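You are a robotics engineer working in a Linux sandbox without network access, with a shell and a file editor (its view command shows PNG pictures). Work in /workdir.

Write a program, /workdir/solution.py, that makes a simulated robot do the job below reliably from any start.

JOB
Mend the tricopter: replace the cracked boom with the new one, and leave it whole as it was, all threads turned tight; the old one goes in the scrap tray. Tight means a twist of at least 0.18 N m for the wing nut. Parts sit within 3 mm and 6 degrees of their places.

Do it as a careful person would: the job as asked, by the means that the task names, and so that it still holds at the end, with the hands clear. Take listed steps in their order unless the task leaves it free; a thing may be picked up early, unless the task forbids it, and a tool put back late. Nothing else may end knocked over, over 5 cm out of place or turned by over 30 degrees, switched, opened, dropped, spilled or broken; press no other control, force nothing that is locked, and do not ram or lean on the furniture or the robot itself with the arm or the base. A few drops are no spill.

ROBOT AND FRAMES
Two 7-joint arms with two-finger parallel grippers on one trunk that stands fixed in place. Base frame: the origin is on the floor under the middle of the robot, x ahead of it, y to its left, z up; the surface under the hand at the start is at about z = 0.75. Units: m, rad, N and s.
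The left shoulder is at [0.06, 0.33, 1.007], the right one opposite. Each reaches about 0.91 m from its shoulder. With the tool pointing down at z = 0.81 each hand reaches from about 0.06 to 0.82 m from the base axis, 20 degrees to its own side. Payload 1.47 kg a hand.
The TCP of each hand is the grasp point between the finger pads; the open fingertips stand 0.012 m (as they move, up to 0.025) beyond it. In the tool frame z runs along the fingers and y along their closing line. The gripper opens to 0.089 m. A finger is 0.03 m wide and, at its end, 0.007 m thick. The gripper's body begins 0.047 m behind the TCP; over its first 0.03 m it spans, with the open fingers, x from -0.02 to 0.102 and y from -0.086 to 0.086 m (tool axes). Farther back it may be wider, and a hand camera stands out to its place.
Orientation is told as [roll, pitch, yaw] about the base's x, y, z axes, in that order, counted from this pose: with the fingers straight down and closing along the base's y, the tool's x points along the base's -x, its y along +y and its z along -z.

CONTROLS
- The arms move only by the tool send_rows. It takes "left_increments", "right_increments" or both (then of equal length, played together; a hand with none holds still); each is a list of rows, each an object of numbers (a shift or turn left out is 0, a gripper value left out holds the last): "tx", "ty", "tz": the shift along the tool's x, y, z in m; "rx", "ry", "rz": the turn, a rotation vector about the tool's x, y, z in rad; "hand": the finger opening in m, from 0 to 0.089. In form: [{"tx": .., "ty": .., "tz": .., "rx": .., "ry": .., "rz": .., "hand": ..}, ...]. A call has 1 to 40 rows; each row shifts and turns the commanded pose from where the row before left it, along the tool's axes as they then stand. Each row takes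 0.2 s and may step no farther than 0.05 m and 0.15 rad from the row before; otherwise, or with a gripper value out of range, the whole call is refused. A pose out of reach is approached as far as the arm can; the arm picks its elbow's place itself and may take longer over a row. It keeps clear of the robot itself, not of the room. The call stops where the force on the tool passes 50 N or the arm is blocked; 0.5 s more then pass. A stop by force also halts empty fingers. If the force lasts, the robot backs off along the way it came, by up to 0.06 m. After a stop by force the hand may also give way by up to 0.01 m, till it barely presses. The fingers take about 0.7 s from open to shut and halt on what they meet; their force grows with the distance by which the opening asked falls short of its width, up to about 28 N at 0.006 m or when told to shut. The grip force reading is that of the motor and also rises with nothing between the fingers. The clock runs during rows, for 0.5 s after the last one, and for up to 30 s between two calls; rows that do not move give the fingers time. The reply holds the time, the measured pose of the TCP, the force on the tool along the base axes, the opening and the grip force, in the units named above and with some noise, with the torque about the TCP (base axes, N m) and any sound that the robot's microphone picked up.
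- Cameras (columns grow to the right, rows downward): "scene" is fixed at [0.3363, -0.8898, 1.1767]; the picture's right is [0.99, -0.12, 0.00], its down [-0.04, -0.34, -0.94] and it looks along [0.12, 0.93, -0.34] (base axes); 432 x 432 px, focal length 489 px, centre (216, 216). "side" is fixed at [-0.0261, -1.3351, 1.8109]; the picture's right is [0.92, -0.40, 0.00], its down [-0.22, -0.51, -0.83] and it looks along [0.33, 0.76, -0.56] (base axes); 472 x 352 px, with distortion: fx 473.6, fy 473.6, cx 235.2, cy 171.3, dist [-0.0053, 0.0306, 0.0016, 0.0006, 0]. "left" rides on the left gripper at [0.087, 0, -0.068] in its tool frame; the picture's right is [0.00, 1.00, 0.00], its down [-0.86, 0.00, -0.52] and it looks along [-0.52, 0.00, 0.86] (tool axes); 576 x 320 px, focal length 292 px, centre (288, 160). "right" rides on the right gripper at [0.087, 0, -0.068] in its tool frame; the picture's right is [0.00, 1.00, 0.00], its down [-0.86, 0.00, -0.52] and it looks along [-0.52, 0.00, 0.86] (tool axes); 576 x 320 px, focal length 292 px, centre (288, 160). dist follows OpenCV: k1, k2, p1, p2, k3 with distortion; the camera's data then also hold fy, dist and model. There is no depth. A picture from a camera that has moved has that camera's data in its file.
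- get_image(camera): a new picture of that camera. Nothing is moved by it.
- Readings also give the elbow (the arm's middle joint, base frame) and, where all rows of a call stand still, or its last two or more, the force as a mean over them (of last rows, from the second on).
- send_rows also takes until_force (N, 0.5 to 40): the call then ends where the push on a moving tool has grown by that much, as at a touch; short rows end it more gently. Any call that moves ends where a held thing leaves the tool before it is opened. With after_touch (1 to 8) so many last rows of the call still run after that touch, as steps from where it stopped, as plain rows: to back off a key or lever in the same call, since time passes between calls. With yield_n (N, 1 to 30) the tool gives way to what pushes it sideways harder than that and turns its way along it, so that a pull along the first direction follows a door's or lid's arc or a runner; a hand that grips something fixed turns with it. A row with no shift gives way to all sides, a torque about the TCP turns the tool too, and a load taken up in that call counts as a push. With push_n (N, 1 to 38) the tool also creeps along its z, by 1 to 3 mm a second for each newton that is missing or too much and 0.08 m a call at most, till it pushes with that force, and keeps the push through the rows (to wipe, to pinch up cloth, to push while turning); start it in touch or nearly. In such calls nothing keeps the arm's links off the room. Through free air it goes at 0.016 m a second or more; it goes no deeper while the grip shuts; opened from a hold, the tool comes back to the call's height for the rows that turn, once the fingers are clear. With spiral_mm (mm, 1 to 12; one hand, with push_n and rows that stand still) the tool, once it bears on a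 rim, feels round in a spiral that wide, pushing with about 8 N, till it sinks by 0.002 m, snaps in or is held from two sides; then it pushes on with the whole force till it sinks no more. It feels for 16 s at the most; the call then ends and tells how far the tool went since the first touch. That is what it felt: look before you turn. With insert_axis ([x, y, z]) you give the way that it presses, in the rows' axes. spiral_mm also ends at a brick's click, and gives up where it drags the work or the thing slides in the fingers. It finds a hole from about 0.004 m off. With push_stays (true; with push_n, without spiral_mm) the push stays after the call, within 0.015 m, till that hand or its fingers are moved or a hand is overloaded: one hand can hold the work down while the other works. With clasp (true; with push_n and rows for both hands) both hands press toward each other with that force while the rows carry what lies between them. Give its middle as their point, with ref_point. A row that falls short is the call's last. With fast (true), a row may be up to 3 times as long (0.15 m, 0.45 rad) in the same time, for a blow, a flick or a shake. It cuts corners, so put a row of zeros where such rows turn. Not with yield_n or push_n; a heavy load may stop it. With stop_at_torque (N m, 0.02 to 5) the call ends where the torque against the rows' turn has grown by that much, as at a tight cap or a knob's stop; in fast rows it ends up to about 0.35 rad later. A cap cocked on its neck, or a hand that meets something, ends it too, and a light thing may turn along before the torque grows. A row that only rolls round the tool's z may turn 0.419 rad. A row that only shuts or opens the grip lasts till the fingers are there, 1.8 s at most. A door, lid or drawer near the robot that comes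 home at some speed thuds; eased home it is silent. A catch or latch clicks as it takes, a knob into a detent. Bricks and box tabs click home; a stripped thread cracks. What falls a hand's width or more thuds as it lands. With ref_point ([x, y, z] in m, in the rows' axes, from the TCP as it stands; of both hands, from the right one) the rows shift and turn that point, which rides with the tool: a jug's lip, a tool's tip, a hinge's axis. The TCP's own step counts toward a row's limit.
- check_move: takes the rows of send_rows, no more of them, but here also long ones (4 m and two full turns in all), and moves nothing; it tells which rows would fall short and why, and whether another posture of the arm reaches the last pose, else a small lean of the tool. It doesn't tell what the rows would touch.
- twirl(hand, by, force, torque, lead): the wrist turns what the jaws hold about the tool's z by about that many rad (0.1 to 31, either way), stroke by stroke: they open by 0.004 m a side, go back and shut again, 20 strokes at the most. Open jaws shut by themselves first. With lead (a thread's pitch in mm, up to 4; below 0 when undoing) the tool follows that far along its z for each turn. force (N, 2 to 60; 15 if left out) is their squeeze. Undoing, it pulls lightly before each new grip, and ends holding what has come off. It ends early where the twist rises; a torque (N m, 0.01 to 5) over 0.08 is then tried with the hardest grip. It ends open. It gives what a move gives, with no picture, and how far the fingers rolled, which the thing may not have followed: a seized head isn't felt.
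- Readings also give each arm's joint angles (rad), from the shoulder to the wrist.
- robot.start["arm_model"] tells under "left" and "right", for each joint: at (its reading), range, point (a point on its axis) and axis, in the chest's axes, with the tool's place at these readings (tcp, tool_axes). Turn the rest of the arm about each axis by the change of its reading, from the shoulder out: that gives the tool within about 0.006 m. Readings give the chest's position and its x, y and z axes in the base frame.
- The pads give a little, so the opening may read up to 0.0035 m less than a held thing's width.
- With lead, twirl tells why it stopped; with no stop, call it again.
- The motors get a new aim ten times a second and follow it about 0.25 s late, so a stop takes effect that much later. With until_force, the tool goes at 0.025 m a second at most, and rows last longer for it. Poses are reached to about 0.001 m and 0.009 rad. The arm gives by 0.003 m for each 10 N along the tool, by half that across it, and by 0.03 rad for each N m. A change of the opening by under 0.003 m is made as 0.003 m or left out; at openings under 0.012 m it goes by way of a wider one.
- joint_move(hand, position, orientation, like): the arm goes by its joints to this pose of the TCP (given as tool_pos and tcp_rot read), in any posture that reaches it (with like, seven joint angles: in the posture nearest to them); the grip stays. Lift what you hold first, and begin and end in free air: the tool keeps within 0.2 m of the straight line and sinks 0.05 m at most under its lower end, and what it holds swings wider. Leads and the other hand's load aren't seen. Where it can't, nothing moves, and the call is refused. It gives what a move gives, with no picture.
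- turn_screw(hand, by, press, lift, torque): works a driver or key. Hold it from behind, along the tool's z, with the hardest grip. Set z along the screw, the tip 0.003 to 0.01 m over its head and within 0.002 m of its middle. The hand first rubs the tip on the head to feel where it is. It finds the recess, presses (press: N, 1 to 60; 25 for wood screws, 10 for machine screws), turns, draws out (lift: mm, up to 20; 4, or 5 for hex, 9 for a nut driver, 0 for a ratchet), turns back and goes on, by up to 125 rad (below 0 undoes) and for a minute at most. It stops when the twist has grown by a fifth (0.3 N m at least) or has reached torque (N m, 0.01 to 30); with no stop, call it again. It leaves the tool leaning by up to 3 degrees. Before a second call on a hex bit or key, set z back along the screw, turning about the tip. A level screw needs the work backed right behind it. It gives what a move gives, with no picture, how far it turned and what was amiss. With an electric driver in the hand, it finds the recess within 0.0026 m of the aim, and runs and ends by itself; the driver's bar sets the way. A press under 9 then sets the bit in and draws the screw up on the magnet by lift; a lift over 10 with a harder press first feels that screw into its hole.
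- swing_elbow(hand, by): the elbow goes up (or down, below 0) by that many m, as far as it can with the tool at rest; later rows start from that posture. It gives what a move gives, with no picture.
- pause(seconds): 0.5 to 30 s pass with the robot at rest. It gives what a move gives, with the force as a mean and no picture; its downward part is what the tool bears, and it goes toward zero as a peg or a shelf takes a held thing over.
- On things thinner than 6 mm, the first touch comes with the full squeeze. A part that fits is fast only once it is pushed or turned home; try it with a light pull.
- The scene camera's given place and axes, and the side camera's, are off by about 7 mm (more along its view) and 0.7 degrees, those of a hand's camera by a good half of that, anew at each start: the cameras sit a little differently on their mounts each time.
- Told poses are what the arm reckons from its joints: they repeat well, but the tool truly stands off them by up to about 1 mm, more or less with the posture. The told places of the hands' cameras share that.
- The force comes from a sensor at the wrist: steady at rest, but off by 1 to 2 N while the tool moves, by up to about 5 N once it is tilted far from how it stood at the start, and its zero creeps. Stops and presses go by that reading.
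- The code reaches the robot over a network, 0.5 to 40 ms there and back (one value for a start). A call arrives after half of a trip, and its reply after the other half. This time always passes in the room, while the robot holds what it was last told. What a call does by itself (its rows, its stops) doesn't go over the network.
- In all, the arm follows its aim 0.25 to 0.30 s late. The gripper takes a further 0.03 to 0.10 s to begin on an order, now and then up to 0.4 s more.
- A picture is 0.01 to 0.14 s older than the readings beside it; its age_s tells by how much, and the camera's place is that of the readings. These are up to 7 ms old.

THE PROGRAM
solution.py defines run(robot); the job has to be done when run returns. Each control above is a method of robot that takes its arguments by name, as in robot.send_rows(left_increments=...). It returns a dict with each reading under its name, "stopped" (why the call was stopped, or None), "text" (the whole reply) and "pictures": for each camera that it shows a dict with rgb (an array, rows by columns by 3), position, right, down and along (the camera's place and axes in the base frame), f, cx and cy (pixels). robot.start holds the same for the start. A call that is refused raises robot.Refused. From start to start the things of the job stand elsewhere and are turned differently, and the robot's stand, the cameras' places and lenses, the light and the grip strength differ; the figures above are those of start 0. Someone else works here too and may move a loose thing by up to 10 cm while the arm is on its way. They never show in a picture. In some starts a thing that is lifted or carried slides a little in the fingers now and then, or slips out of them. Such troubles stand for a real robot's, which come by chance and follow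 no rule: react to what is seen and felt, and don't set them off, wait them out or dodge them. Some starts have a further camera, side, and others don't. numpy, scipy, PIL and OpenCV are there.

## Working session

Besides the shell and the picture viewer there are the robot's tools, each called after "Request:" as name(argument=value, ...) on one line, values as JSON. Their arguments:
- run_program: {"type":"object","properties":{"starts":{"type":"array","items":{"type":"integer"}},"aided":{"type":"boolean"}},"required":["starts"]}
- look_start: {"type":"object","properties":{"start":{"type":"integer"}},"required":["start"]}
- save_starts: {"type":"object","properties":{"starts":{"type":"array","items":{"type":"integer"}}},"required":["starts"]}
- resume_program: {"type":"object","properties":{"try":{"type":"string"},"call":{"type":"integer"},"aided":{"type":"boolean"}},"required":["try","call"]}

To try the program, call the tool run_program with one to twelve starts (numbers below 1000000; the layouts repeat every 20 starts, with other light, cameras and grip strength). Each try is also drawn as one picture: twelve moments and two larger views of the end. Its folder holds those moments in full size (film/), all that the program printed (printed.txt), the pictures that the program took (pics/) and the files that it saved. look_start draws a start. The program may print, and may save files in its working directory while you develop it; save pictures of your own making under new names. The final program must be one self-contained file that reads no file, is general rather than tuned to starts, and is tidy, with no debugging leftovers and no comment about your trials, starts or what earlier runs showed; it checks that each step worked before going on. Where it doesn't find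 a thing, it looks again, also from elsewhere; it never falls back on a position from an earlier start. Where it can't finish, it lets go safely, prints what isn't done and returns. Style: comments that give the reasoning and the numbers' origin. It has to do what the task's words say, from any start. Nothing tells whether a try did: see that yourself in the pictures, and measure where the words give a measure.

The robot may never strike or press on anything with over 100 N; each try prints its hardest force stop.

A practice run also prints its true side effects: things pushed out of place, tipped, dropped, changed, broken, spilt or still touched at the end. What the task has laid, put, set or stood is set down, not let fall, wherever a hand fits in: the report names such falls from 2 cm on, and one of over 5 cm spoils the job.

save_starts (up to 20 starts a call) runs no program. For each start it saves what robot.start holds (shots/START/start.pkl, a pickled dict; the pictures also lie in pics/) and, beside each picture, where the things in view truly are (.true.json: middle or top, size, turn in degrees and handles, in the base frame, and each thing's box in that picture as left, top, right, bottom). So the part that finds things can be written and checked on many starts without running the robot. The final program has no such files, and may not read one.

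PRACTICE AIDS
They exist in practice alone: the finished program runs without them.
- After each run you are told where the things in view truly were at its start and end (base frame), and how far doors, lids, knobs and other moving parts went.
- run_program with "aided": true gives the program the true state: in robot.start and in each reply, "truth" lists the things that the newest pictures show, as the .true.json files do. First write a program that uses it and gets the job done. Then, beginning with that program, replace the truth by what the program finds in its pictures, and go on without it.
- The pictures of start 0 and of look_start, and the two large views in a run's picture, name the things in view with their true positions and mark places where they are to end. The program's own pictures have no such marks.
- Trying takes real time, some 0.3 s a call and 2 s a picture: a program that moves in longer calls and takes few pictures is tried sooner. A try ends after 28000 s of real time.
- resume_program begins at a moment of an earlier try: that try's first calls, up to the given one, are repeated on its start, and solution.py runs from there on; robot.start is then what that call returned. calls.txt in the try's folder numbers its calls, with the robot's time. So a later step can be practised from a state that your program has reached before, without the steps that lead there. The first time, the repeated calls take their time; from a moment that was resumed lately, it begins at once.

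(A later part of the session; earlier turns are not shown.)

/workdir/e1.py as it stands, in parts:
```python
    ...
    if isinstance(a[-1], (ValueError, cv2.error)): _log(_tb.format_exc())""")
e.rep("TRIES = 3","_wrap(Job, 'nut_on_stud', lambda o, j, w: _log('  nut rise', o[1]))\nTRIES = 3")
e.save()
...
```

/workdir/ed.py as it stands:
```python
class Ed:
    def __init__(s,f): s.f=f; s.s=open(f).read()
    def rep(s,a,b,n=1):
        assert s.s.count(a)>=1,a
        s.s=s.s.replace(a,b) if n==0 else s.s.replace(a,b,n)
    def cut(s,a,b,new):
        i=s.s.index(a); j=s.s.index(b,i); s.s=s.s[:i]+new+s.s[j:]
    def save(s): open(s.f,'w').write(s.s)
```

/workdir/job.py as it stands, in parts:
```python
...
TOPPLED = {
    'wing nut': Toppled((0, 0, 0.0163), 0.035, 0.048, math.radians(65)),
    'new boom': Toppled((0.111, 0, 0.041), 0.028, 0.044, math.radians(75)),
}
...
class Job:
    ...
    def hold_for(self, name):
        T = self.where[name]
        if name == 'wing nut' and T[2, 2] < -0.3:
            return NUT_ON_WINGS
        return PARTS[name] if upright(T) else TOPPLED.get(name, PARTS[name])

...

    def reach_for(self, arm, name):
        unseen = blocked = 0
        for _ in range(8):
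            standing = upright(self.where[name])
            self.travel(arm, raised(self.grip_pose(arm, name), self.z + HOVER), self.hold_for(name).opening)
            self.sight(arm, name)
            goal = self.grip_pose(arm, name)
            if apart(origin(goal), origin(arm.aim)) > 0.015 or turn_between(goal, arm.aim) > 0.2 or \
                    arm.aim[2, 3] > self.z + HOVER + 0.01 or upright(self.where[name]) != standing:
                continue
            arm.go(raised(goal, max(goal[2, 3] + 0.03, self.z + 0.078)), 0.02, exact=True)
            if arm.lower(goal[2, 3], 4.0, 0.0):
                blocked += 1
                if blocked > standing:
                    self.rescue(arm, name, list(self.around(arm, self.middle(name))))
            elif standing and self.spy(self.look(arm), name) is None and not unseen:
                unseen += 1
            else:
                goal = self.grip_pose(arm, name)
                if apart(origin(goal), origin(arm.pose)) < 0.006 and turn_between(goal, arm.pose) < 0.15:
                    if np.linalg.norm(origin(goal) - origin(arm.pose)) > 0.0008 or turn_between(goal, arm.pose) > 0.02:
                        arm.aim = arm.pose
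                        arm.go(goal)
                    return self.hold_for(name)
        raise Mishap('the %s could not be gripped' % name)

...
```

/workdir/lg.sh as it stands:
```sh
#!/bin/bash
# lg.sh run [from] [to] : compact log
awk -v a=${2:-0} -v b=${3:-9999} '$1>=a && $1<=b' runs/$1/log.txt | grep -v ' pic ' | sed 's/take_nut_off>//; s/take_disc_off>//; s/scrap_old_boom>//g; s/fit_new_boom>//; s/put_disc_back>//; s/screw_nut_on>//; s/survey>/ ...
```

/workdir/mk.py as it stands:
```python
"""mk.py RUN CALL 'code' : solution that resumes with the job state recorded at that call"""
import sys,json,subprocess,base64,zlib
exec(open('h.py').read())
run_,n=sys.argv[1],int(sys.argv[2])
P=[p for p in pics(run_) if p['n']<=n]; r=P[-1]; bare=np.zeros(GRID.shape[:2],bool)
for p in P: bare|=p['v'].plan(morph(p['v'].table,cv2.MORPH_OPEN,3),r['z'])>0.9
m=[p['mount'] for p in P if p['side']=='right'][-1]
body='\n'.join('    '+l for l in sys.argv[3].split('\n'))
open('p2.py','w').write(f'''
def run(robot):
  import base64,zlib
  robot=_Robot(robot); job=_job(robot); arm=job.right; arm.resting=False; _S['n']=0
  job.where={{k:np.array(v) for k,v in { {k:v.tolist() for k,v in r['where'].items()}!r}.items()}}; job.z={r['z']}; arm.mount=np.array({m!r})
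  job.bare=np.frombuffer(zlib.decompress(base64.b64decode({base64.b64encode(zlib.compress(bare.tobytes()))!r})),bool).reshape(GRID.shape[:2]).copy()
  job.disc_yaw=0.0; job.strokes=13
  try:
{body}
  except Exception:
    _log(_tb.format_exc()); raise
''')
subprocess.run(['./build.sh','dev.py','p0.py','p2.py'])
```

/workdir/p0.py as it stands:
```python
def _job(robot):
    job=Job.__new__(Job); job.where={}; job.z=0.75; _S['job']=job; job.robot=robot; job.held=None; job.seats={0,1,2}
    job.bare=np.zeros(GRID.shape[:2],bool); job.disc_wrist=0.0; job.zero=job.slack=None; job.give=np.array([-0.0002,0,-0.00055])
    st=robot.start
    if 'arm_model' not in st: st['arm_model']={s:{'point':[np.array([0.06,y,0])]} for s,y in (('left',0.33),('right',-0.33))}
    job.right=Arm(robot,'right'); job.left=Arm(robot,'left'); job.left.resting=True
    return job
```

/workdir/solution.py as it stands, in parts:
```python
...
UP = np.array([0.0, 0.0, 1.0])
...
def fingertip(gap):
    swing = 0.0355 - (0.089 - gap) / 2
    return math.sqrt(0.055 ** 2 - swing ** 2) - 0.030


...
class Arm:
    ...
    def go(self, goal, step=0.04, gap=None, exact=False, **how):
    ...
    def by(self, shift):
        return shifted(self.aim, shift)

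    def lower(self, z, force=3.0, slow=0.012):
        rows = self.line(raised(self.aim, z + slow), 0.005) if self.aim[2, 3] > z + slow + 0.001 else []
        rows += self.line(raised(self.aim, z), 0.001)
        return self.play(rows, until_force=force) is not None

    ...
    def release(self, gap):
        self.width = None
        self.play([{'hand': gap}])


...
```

```bash
cd /workdir && W=170 ./lg.sh 038_start10 | grep -E "spy|rescue|STOP|PRINT|fetch [0-9]|stand_up" | sed 's/fetch>reach_for>//'
```

```text
 3 379 spy wing nut (([ 0.5117,-0.0904, 0.7576]),44.0,(0.0)) err [ 7.7 -7.4] 1.0 tilt 90 z [0.745,0.771]
 7 386 r fetch 10 p [0.5003,-0.079,0.7745] y -0.811 q7 -1.66 F [-0.04,0.27,0.22] T 0.02 g 0.0338 
 8 389 r fetch>stand_up>lift 9 p [0.5001,-0.0796,0.8422] y -0.811 q7 -1.714 F [0.0,0.1,-0.3] T 0.02 g 0.0338 Q [ 0.2 0.3 0.4 2.1 -0.1 0.8] 
 9 390 r fetch>stand_up 7 p [0.4871,-0.0611,0.8423] y -1.328 q7 -1.161 F [-0.3,0.4,0.1] T 0.01 g 0.0 Q [ 0.3 0.3 0.3 2.1 -0.1 0.8] STOP stopped in row 4 (right hand): the
 9 390 PRINT Trying again: it slipped out of the fingers
 15 395 spy wing nut None truth [ 0.481 -0.106 0.758] tilt 90 z [0.745,0.771]
 19 400 spy wing nut (([ 0.4919,-0.1025, 0.7576]),104.3,(0.0)) err [10.9 3.5] -1.7 tilt 90 z [0.745,0.771]
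 22 402 spy wing nut (([ 0.4913,-0.1024, 0.7576]),106.6,(0.0)) err [10.3 3.6] 0.6 tilt 90 z [0.745,0.771]
 26 409 r fetch 10 p [0.4756,-0.1069,0.7747] y 0.286 q7 -2.779 F [-0.15,0.49,0.37] T 0.02 g 0.0338 
 28 411 r fetch>stand_up>lift 9 p [0.4755,-0.1073,0.8425] y 0.284 q7 -2.852 F [-0.3,0.3,-0.3] T 0.02 g 0.0338 Q [ 0.1 0.2 0.4 2.2 -0.1 0.8] 
 29 415 r fetch>stand_up 15 p [0.4754,-0.05,0.8424] y -1.805 q7 -0.686 F [-0.3,0.1,-0.3] T 0.02 g 0.0338 Q [ 0.4 0.3 0.2 2.1 -0.1 0.8] 
 31 418 r fetch>stand_up 9 p [0.4754,-0.05,0.8243] y -1.799 q7 -2.735 F [0.0,0.6,0.0] T 0.03 g 0.0338 Q [-0.2 0.4 0.5 2.4 1.8 0.8] 
 33 428 r fetch>stand_up 40 p [0.4759,-0.0499,0.7742] y -1.801 q7 -2.878 F [0.2,0.2,0.3] T 0.06 g 0.0 Q [-0.2 0.5 0.5 2.3 1.8 0.8] STOP stopped in row 40 (right hand): th
 33 428 PRINT Trying again: it slipped out of the fingers
 42 441 spy wing nut (([ 0.4631,-0.0787, 0.7496]),174.2,(1.0)) err [0.1 0.3] 0.2 tilt 0 z [0.75,0.771]
 45 445 spy wing nut (([ 0.4632,-0.0782, 0.7496]),174.7,(1.0)) err [0.2 0.8] 0.7 tilt 0 z [0.75,0.771]
 48 449 spy wing nut (([ 0.4639,-0.0783, 0.7496]),174.2,(1.0)) err [0.9 0.7] 0.2 tilt 0 z [0.75,0.771]
 50 451 r fetch 1 p [0.4637,-0.0788,0.7866] y 3.035 q7 0.698 F [-0.19,0.35,0.01] T 0.02 g 0.004 
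 50 451 PRINT True 0.004
```

```bash
cd /workdir && cat > x3.py <<'EOF'
from ed import Ed
e=Ed('job.py')
e.rep("""            if arm.lower(goal[2, 3], 4.0, 0.0):
                blocked += 1
""","""            if self.hold_for(name) is TOPPLED['wing nut']:
                self.level_wings(arm)
            if arm.lower(goal[2, 3], 4.0, 0.0):
                blocked += 1
""")
e.rep("""    def reach_for(self""","""    def level_wings(self, arm):
        opening = arm.gap
        arm.release(0.023)
        arm.lower(self.z + 0.0102 + fingertip(0.023), 3.0, 0.008)
        arm.go(arm.by(0.004 * UP), 0.001)
        arm.release(opening)

    def reach_for(self""")
e.save()
EOF
python3 x3.py; python3 mk.py 036_start10 244 "arm.go(raised(arm.aim, job.z+HOVER))
for i in range(4):
    print(job.persist(lambda: job.fetch(arm,'wing nut')), arm.gap)
    p=np.array((0.48,-0.06,job.z+0.1)); y=arm.yaw_for(p,0.85*(-1)**i)
    job.lift(arm); arm.go(frame(p,y)); arm.go(frame(p,y,0.9+0.1*i),0.02); arm.release(0.04); job.held=None; arm.go(frame(p+0.03*UP,y),0.02); job.where['wing nut']=frame((0.48,-0.06,job.z))"; sed -i 's/^TRIES = 3/TRIES = 5/' solution.py
```

```text
1866 solution.py
```

Request:
resume_program(try="036_start10", call=244, aided=true)

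```text
start 10: the program crashed; ended at 770 s after 289 calls; force stops 0; side effects: none; picture: runs/039_start10/film.png
truly, at the start (base frame, m): tricopter hub middle [0.617, -0.194, 0.769], turned -119.0 degrees; boom middle [0.597, -0.444, 0.774], turned 134.0 degrees; boom middle [0.713, -0.246, 0.774], turned -29.0 degrees; boom middle [0.641, -0.129, 0.774], turned 91.0 degrees; clamp disc middle [0.643, -0.208, 0.774], turned -119.0 degrees; wing nut middle [0.643, -0.208, 0.791], turned -119.0 degrees; cracked boom middle [0.575, -0.249, 0.774], turned -149.0 degrees; tri scrap top [0.632, 0.067, 0.754], turned -54.0 degrees; scrap tray middle [0.632, 0.067, 0.765], turned -54.0 degrees
truly, at the end (base frame, m): tricopter hub middle [0.617, -0.194, 0.769], turned -117.0 degrees; boom middle [0.577, -0.251, 0.774], turned -146.0 degrees; boom middle [0.713, -0.245, 0.774], turned -29.0 degrees; boom middle [0.64, -0.128, 0.774], turned 91.0 degrees; clamp disc middle [0.643, -0.207, 0.774], turned -118.0 degrees; wing nut middle [0.561, -0.081, 0.761], turned -17.0 degrees; cracked boom middle [0.634, 0.072, 0.778], turned 126.0 degrees; tri scrap top [0.634, 0.068, 0.754], turned -54.0 degrees; scrap tray middle [0.634, 0.068, 0.765], turned -54.0 degrees; leaflet middle [0.967, -0.077, 0.883], turned -92.0 degrees
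True 0.004
True 0.004
True 0.004
Trying again: the fingers closed on 16 mm instead of 4
Trying again: the fingers closed on 16 mm instead of 4
Trying again: the fingers closed on 16 mm instead of 4
Trying again: the fingers closed on 16 mm instead of 4
Trying again: the fingers closed on 16 mm instead of 4
False 0.0295
Traceback (most recent call last):
  File "solution.py", line 1864, in run
    job.lift(arm); arm.go(frame(p,y)); arm.go(frame(p,y,0.9+0.1*i),0.02); arm.release(0.04); job.held=None; arm.go(frame(p+0.03*UP,y),0.02); job.where['wing nut']=frame((0.48,-0.06,job.z))
    ~~~~~~~~^^^^^
  File "solution.py", line 1266, in lift
    arm.go(raised(arm.aim, self.z + CARRY + PARTS[self.held].grip[2, 3]), 0.008)
                                            ~~~~~^^^^^^^^^^^
KeyError: None
```

```bash
cd /workdir && ls && wc -l see.py arm.py job.py dev.py inj.py && cat runs/039_start10/log.txt | cut -c1-220 | tail -120
```

```text
__pycache__
a1.py
a10.py
a11.py
a12.py
a13.py
a14.py
a15.py
a16.py
a17.py
a2.py
a20.py
a21.py
a22.py
a23.py
a24.py
a25.py
a26.py
a3.py
a4.py
a5.py
a6.py
a7.py
a8.py
a9.py
arm.py
arm_v3.py
arm_v5.py
build.sh
cs.py
data.py
dev.py
e1.py
e10.py
e11.py
e12.py
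e2.py
e3.py
e4.py
e5.py
e6.py
e7.py
e8.py
e9.py
ed.py
h.py
inj.py
job.py
job_v1.py
job_v2.py
job_v3.py
job_v5.py
lay.py
lg.sh
lib0.py
lst.py
m1.py
mk.py
mont.py
p0.py
p1.py
p2.py
p3.py
pics
rect.py
reg.py
runs
see.py
see_old.py
see_v1.py
see_v2.py
see_v3.py
see_v4.py
see_v5.py
shots
sm.sh
solution.py
start0
t1.py
t10.py
t2.py
t3.py
t4.py
t5.py
t6.py
t7.py
t8.py
t9.py
v
v1.py
w1.py
x1.py
x2.py
x3.py
  694 see.py
  195 arm.py
  888 job.py
   67 dev.py
   26 inj.py
 1870 total
192   648 r fetch>reach_for>sight>search>around 2 p [0.5558, -0.0801, 0.8754] y 2.845 q7 0.717 F [-0.1, 0.3, 0.1] T 0.03 g 0.0299 
193   651 r fetch>reach_for>sight>search>around 12 p [0.5503, -0.0982, 0.9602] y 1.265 q7 2.251 F [-0.5, 0.2, 0.2] T 0.03 g 0.0799 
195   652 pic fetch>reach_for>sight>search>around
195   652   spy wing nut None 
196   655 r fetch>reach_for>sight>search>around 12 p [0.5744, -0.0853, 0.9606] y 2.815 q7 0.733 F [-0.3, 0.5, 0.3] T 0.04 g 0.0799 
198   656 pic fetch>reach_for>sight>search>around
198   656   spy wing nut (array([ 0.5582, -0.0803,  0.7496]), 162.7, np.float64(1.0)) 
199   659 r fetch>reach_for 3 p [0.5578, -0.0798, 0.8557] y 2.846 q7 0.698 F [-0.1, 0.2, 0.0] T 0.04 g 0.0299 
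200   659 pic fetch>reach_for>sight
200   659   spy wing nut (array([ 0.5563, -0.0798,  0.7496]), -16.6, np.float64(1.0)) 
201   661 r fetch>reach_for 2 p [0.5562, -0.0794, 0.829] y 2.855 q7 0.686 F [0.0, 0.5, 0.2] T 0.04 g 0.0299 
202   662 r fetch>reach_for 1 p [0.5561, -0.0804, 0.8267] y 2.855 q7 0.677 F [-0.1, 0.5, 0.3] T 0.03 g 0.0299 
203   665 r fetch>reach_for 10 p [0.5564, -0.08, 0.7858] y 2.855 q7 0.665 F [-0.1, 0.3, 0.0] T 0.04 g 0.0299 
204   665 pic fetch>reach_for
204   665   spy wing nut None 
205   666 r fetch>reach_for 1 p [0.5564, -0.0798, 0.787] y 2.855 q7 0.667 F [-0.2, 0.3, 0.1] T 0.03 g 0.0299 
206   667 r fetch 1 p [0.5563, -0.0798, 0.7868] y 2.85 q7 0.67 F [-0.16, 0.42, 0.18] T 0.03 g 0.0155 
206   667 PRINT Trying again: the fingers closed on 16 mm instead of 4
208   669 r recover 1 p [0.5563, -0.0798, 0.7869] y 2.85 q7 0.67 F [-0.14, 0.43, 0.19] T 0.03 g 0.0295 
209   671 r recover 5 p [0.5562, -0.0797, 0.8838] y 2.85 q7 0.702 F [0.0, 0.4, -0.3] T 0.03 g 0.0295 
211   673 r fetch>reach_for 1 p [0.557, -0.0807, 0.8545] y 2.85 q7 0.693 F [-0.1, 0.5, 0.2] T 0.03 g 0.0295 
212   673 pic fetch>reach_for>sight
212   673   spy wing nut None 
213   674 r fetch>reach_for>sight>search>around 2 p [0.5564, -0.0796, 0.8747] y 2.85 q7 0.7 F [0.0, 0.3, 0.1] T 0.03 g 0.0295 
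214   677 r fetch>reach_for>sight>search>around 12 p [0.5502, -0.0988, 0.9592] y 1.259 q7 2.25 F [-0.1, 0.7, 0.4] T 0.03 g 0.0803 
216   678 pic fetch>reach_for>sight>search>around
216   678   spy wing nut None 
217   682 r fetch>reach_for>sight>search>around 12 p [0.5755, -0.0866, 0.959] y 2.812 q7 0.716 F [-0.5, 0.3, 0.0] T 0.03 g 0.0803 
219   683 pic fetch>reach_for>sight>search>around
219   683   spy wing nut (array([ 0.5578, -0.0797,  0.7496]), 162.9, np.float64(1.0)) 
220   685 r fetch>reach_for 3 p [0.5581, -0.0789, 0.8548] y 2.843 q7 0.696 F [0.2, 0.5, 0.3] T 0.04 g 0.0299 
221   685 pic fetch>reach_for>sight
221   685   spy wing nut (array([ 0.5563, -0.0797,  0.7496]), -16.0, np.float64(1.0)) 
222   686 r fetch>reach_for 2 p [0.5566, -0.0797, 0.827] y 2.866 q7 0.668 F [0.2, 0.2, 0.2] T 0.04 g 0.0299 
223   689 r fetch>reach_for 10 p [0.5561, -0.0796, 0.7858] y 2.866 q7 0.658 F [0.2, 0.2, 0.2] T 0.04 g 0.0299 
224   689 pic fetch>reach_for
224   689   spy wing nut None 
225   691 r fetch>reach_for 5 p [0.5561, -0.0795, 0.8538] y 2.866 q7 0.679 F [0.2, 0.6, 0.1] T 0.03 g 0.0299 
226   692 r fetch>reach_for 1 p [0.5562, -0.0794, 0.8538] y 2.866 q7 0.679 F [0.12, 0.5, 0.28] T 0.03 g 0.0299 
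227   692 pic fetch>reach_for>sight
227   692   spy wing nut None 
228   693 r fetch>reach_for>sight>search>around 2 p [0.5564, -0.0801, 0.8746] y 2.866 q7 0.684 F [-0.2, 0.4, 0.0] T 0.03 g 0.0299 
229   696 r fetch>reach_for>sight>search>around 12 p [0.5503, -0.0987, 0.9592] y 1.26 q7 2.248 F [-0.2, 0.4, -0.2] T 0.03 g 0.0792 
231   697 pic fetch>reach_for>sight>search>around
231   697   spy wing nut None 
232   701 r fetch>reach_for>sight>search>around 12 p [0.5757, -0.0857, 0.9593] y 2.81 q7 0.719 F [0.2, 0.4, 0.4] T 0.03 g 0.0792 
234   702 pic fetch>reach_for>sight>search>around
234   702   spy wing nut (array([ 0.5578, -0.0796,  0.7496]), 163.9, np.float64(1.0)) 
235   704 r fetch>reach_for 3 p [0.5586, -0.0796, 0.8549] y 2.863 q7 0.679 F [0.1, 0.4, 0.9] T 0.04 g 0.0299 
236   704 pic fetch>reach_for>sight
236   704   spy wing nut None 
237   705 r fetch>reach_for>sight>search>around 2 p [0.5582, -0.0796, 0.8745] y 2.861 q7 0.686 F [0.1, 0.6, 0.4] T 0.03 g 0.0299 
238   708 r fetch>reach_for>sight>search>around 12 p [0.5523, -0.0982, 0.9588] y 1.259 q7 2.227 F [0.2, 0.7, 0.0] T 0.03 g 0.0796 
240   709 pic fetch>reach_for>sight>search>around
240   709   spy wing nut None 
241   712 r fetch>reach_for>sight>search>around 12 p [0.5776, -0.0857, 0.9592] y 2.809 q7 0.717 F [-0.3, 0.6, 0.4] T 0.04 g 0.0796 
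243   713 pic fetch>reach_for>sight>search>around
243   713   spy wing nut (array([ 0.5581, -0.0794,  0.7496]), -17.2, np.float64(1.0)) 
244   715 r fetch>reach_for 3 p [0.5587, -0.0792, 0.8547] y 2.84 q7 0.677 F [0.0, 0.6, 0.2] T 0.04 g 0.0299 
245   715 pic fetch>reach_for>sight
245   715   spy wing nut None 
246   717 r fetch>reach_for>sight>search>around 2 p [0.5577, -0.0795, 0.8749] y 2.84 q7 0.686 F [0.0, 0.4, 0.1] T 0.03 g 0.0299 
247   720 r fetch>reach_for>sight>search>around 12 p [0.5523, -0.0983, 0.9591] y 1.261 q7 2.227 F [-0.3, 0.5, 0.1] T 0.03 g 0.0792 
249   720 pic fetch>reach_for>sight>search>around
249   720   spy wing nut None 
250   724 r fetch>reach_for>sight>search>around 12 p [0.5775, -0.0858, 0.9597] y 2.81 q7 0.702 F [0.2, 0.4, 0.6] T 0.04 g 0.0792 
252   725 pic fetch>reach_for>sight>search>around
252   725   spy wing nut (array([ 0.5579, -0.0795,  0.7496]), -17.8, np.float64(1.0)) 
253   727 r fetch>reach_for 3 p [0.5577, -0.0794, 0.8549] y 2.831 q7 0.688 F [-1.0, 0.7, -0.1] T 0.02 g 0.0302 
254   727 pic fetch>reach_for>sight
254   727   spy wing nut (array([ 0.5565, -0.0801,  0.7496]), -17.2, np.float64(1.0)) 
255   729 r fetch>reach_for 2 p [0.5569, -0.08, 0.8275] y 2.84 q7 0.67 F [-0.2, 0.3, 0.2] T 0.03 g 0.0302 
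256   731 r fetch>reach_for 10 p [0.5566, -0.0806, 0.7862] y 2.84 q7 0.654 F [0.0, 0.4, 0.3] T 0.03 g 0.0302 
257   731 pic fetch>reach_for
257   731   spy wing nut None 
258   734 r fetch 1 p [0.5567, -0.0806, 0.7864] y 2.84 q7 0.654 F [0.04, 0.38, 0.28] T 0.03 g 0.0155 
258   734 PRINT Trying again: the fingers closed on 16 mm instead of 4
260   736 r recover 1 p [0.5567, -0.0805, 0.7864] y 2.84 q7 0.654 F [0.05, 0.4, 0.28] T 0.03 g 0.0295 
261   737 r recover 5 p [0.556, -0.0806, 0.8844] y 2.84 q7 0.695 F [-0.1, 0.8, 0.1] T 0.03 g 0.0295 
263   739 r fetch>reach_for 1 p [0.5563, -0.0803, 0.8547] y 2.849 q7 0.674 F [0.0, 0.6, 0.5] T 0.04 g 0.0295 
264   739 pic fetch>reach_for>sight
264   739   spy wing nut None truth [ 0.561 -0.081  0.761] tilt 180 z [0.75, 0.771]
265   741 r fetch>reach_for>sight>search>around 2 p [0.5565, -0.0798, 0.8744] y 2.849 q7 0.682 F [0.1, 0.6, 0.2] T 0.03 g 0.0295 
266   744 r fetch>reach_for>sight>search>around 12 p [0.5505, -0.0991, 0.9597] y 1.264 q7 2.215 F [-0.1, 0.3, 0.2] T 0.03 g 0.0803 
268   744 pic fetch>reach_for>sight>search>around
268   744   spy wing nut None truth [ 0.561 -0.081  0.761] tilt 180 z [0.75, 0.771]
269   748 r fetch>reach_for>sight>search>around 12 p [0.5753, -0.086, 0.9594] y 2.815 q7 0.696 F [-0.1, 0.8, 0.4] T 0.04 g 0.0803 
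271   749 pic fetch>reach_for>sight>search>around
271   749   spy wing nut (array([ 0.5578, -0.0799,  0.7496]), 164.4, np.float64(1.0)) err [-3.2  1.1] 1.4 tilt 180 z [0.75, 0.771]
272   751 r fetch>reach_for 3 p [0.558, -0.08, 0.8549] y 2.877 q7 0.63 F [0.3, 0.3, 0.7] T 0.04 g 0.0299 
273   751 pic fetch>reach_for>sight
273   751   spy wing nut (array([ 0.5566, -0.0799,  0.7496]), 163.5, np.float64(1.0)) err [-4.4  1.1] 0.5 tilt 180 z [0.75, 0.771]
274   752 r fetch>reach_for 2 p [0.5568, -0.0797, 0.8272] y 2.857 q7 0.639 F [-0.1, 0.3, 0.3] T 0.04 g 0.0299 
275   755 r fetch>reach_for 10 p [0.5563, -0.0794, 0.7868] y 2.857 q7 0.621 F [-0.2, 0.6, 0.6] T 0.04 g 0.0299 
276   755 pic fetch>reach_for
276   755   spy wing nut None truth [ 0.561 -0.081  0.761] tilt 180 z [0.75, 0.771]
277   757 r fetch>reach_for 5 p [0.5568, -0.0799, 0.8546] y 2.857 q7 0.653 F [0.0, 0.4, 0.3] T 0.03 g 0.0299 
278   758 r fetch>reach_for 1 p [0.5569, -0.0798, 0.8542] y 2.857 q7 0.653 F [0.07, 0.39, 0.31] T 0.03 g 0.0299 
279   758 pic fetch>reach_for>sight
279   758   spy wing nut (array([ 0.5568, -0.0797,  0.7496]), -17.2, np.float64(1.0)) err [-4.2  1.3] -0.2 tilt 180 z [0.75, 0.771]
280   760 r fetch>reach_for 2 p [0.5566, -0.0787, 0.8274] y 2.848 q7 0.653 F [-0.2, 0.5, 0.3] T 0.03 g 0.0299 
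281   760 r fetch>reach_for 1 p [0.5568, -0.0804, 0.8276] y 2.84 q7 0.658 F [-0.1, 0.4, 0.4] T 0.04 g 0.0299 
282   763 r fetch>reach_for 10 p [0.5565, -0.0807, 0.7866] y 2.84 q7 0.641 F [-0.1, 0.8, 0.3] T 0.03 g 0.0299 
283   763 pic fetch>reach_for
283   763   spy wing nut None truth [ 0.561 -0.081  0.761] tilt 180 z [0.75, 0.771]
284   765 r fetch>reach_for 1 p [0.5571, -0.0797, 0.7869] y 2.84 q7 0.642 F [-0.1, 0.7, 0.3] T 0.03 g 0.0299 
285   766 r fetch 1 p [0.5571, -0.0798, 0.7868] y 2.84 q7 0.642 F [-0.15, 0.73, 0.29] T 0.03 g 0.0155 
285   766 PRINT Trying again: the fingers closed on 16 mm instead of 4
287   768 r recover 1 p [0.5572, -0.0798, 0.7868] y 2.84 q7 0.642 F [-0.17, 0.73, 0.3] T 0.04 g 0.0295 
288   769 r recover 5 p [0.5573, -0.0794, 0.8849] y 2.84 q7 0.686 F [0.0, 0.4, 0.2] T 0.03 g 0.0295 
289   770 PRINT False 0.0295
289   770 Traceback (most recent call last):
  File "solution.py", line 1864, in run
    job.lift(arm); arm.go(frame(p,y)); arm.go(frame(p,y,0.9+0.1*i),0.02); arm.release(0.04); job.held=None; arm.go(frame(p+0.03*UP,y),0.02); job.where['wing nut']=frame((0.48,-0.06,job.z))
    ~~~~~~~~^^^^^
  File "solution.py", line 1266, in lift
    arm.go(raised(arm.aim, self.z + CARRY + PARTS[self.held].grip[2, 3]), 0.008)
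                                            ~~~~~^^^^^^^^^^^
KeyError: None
```

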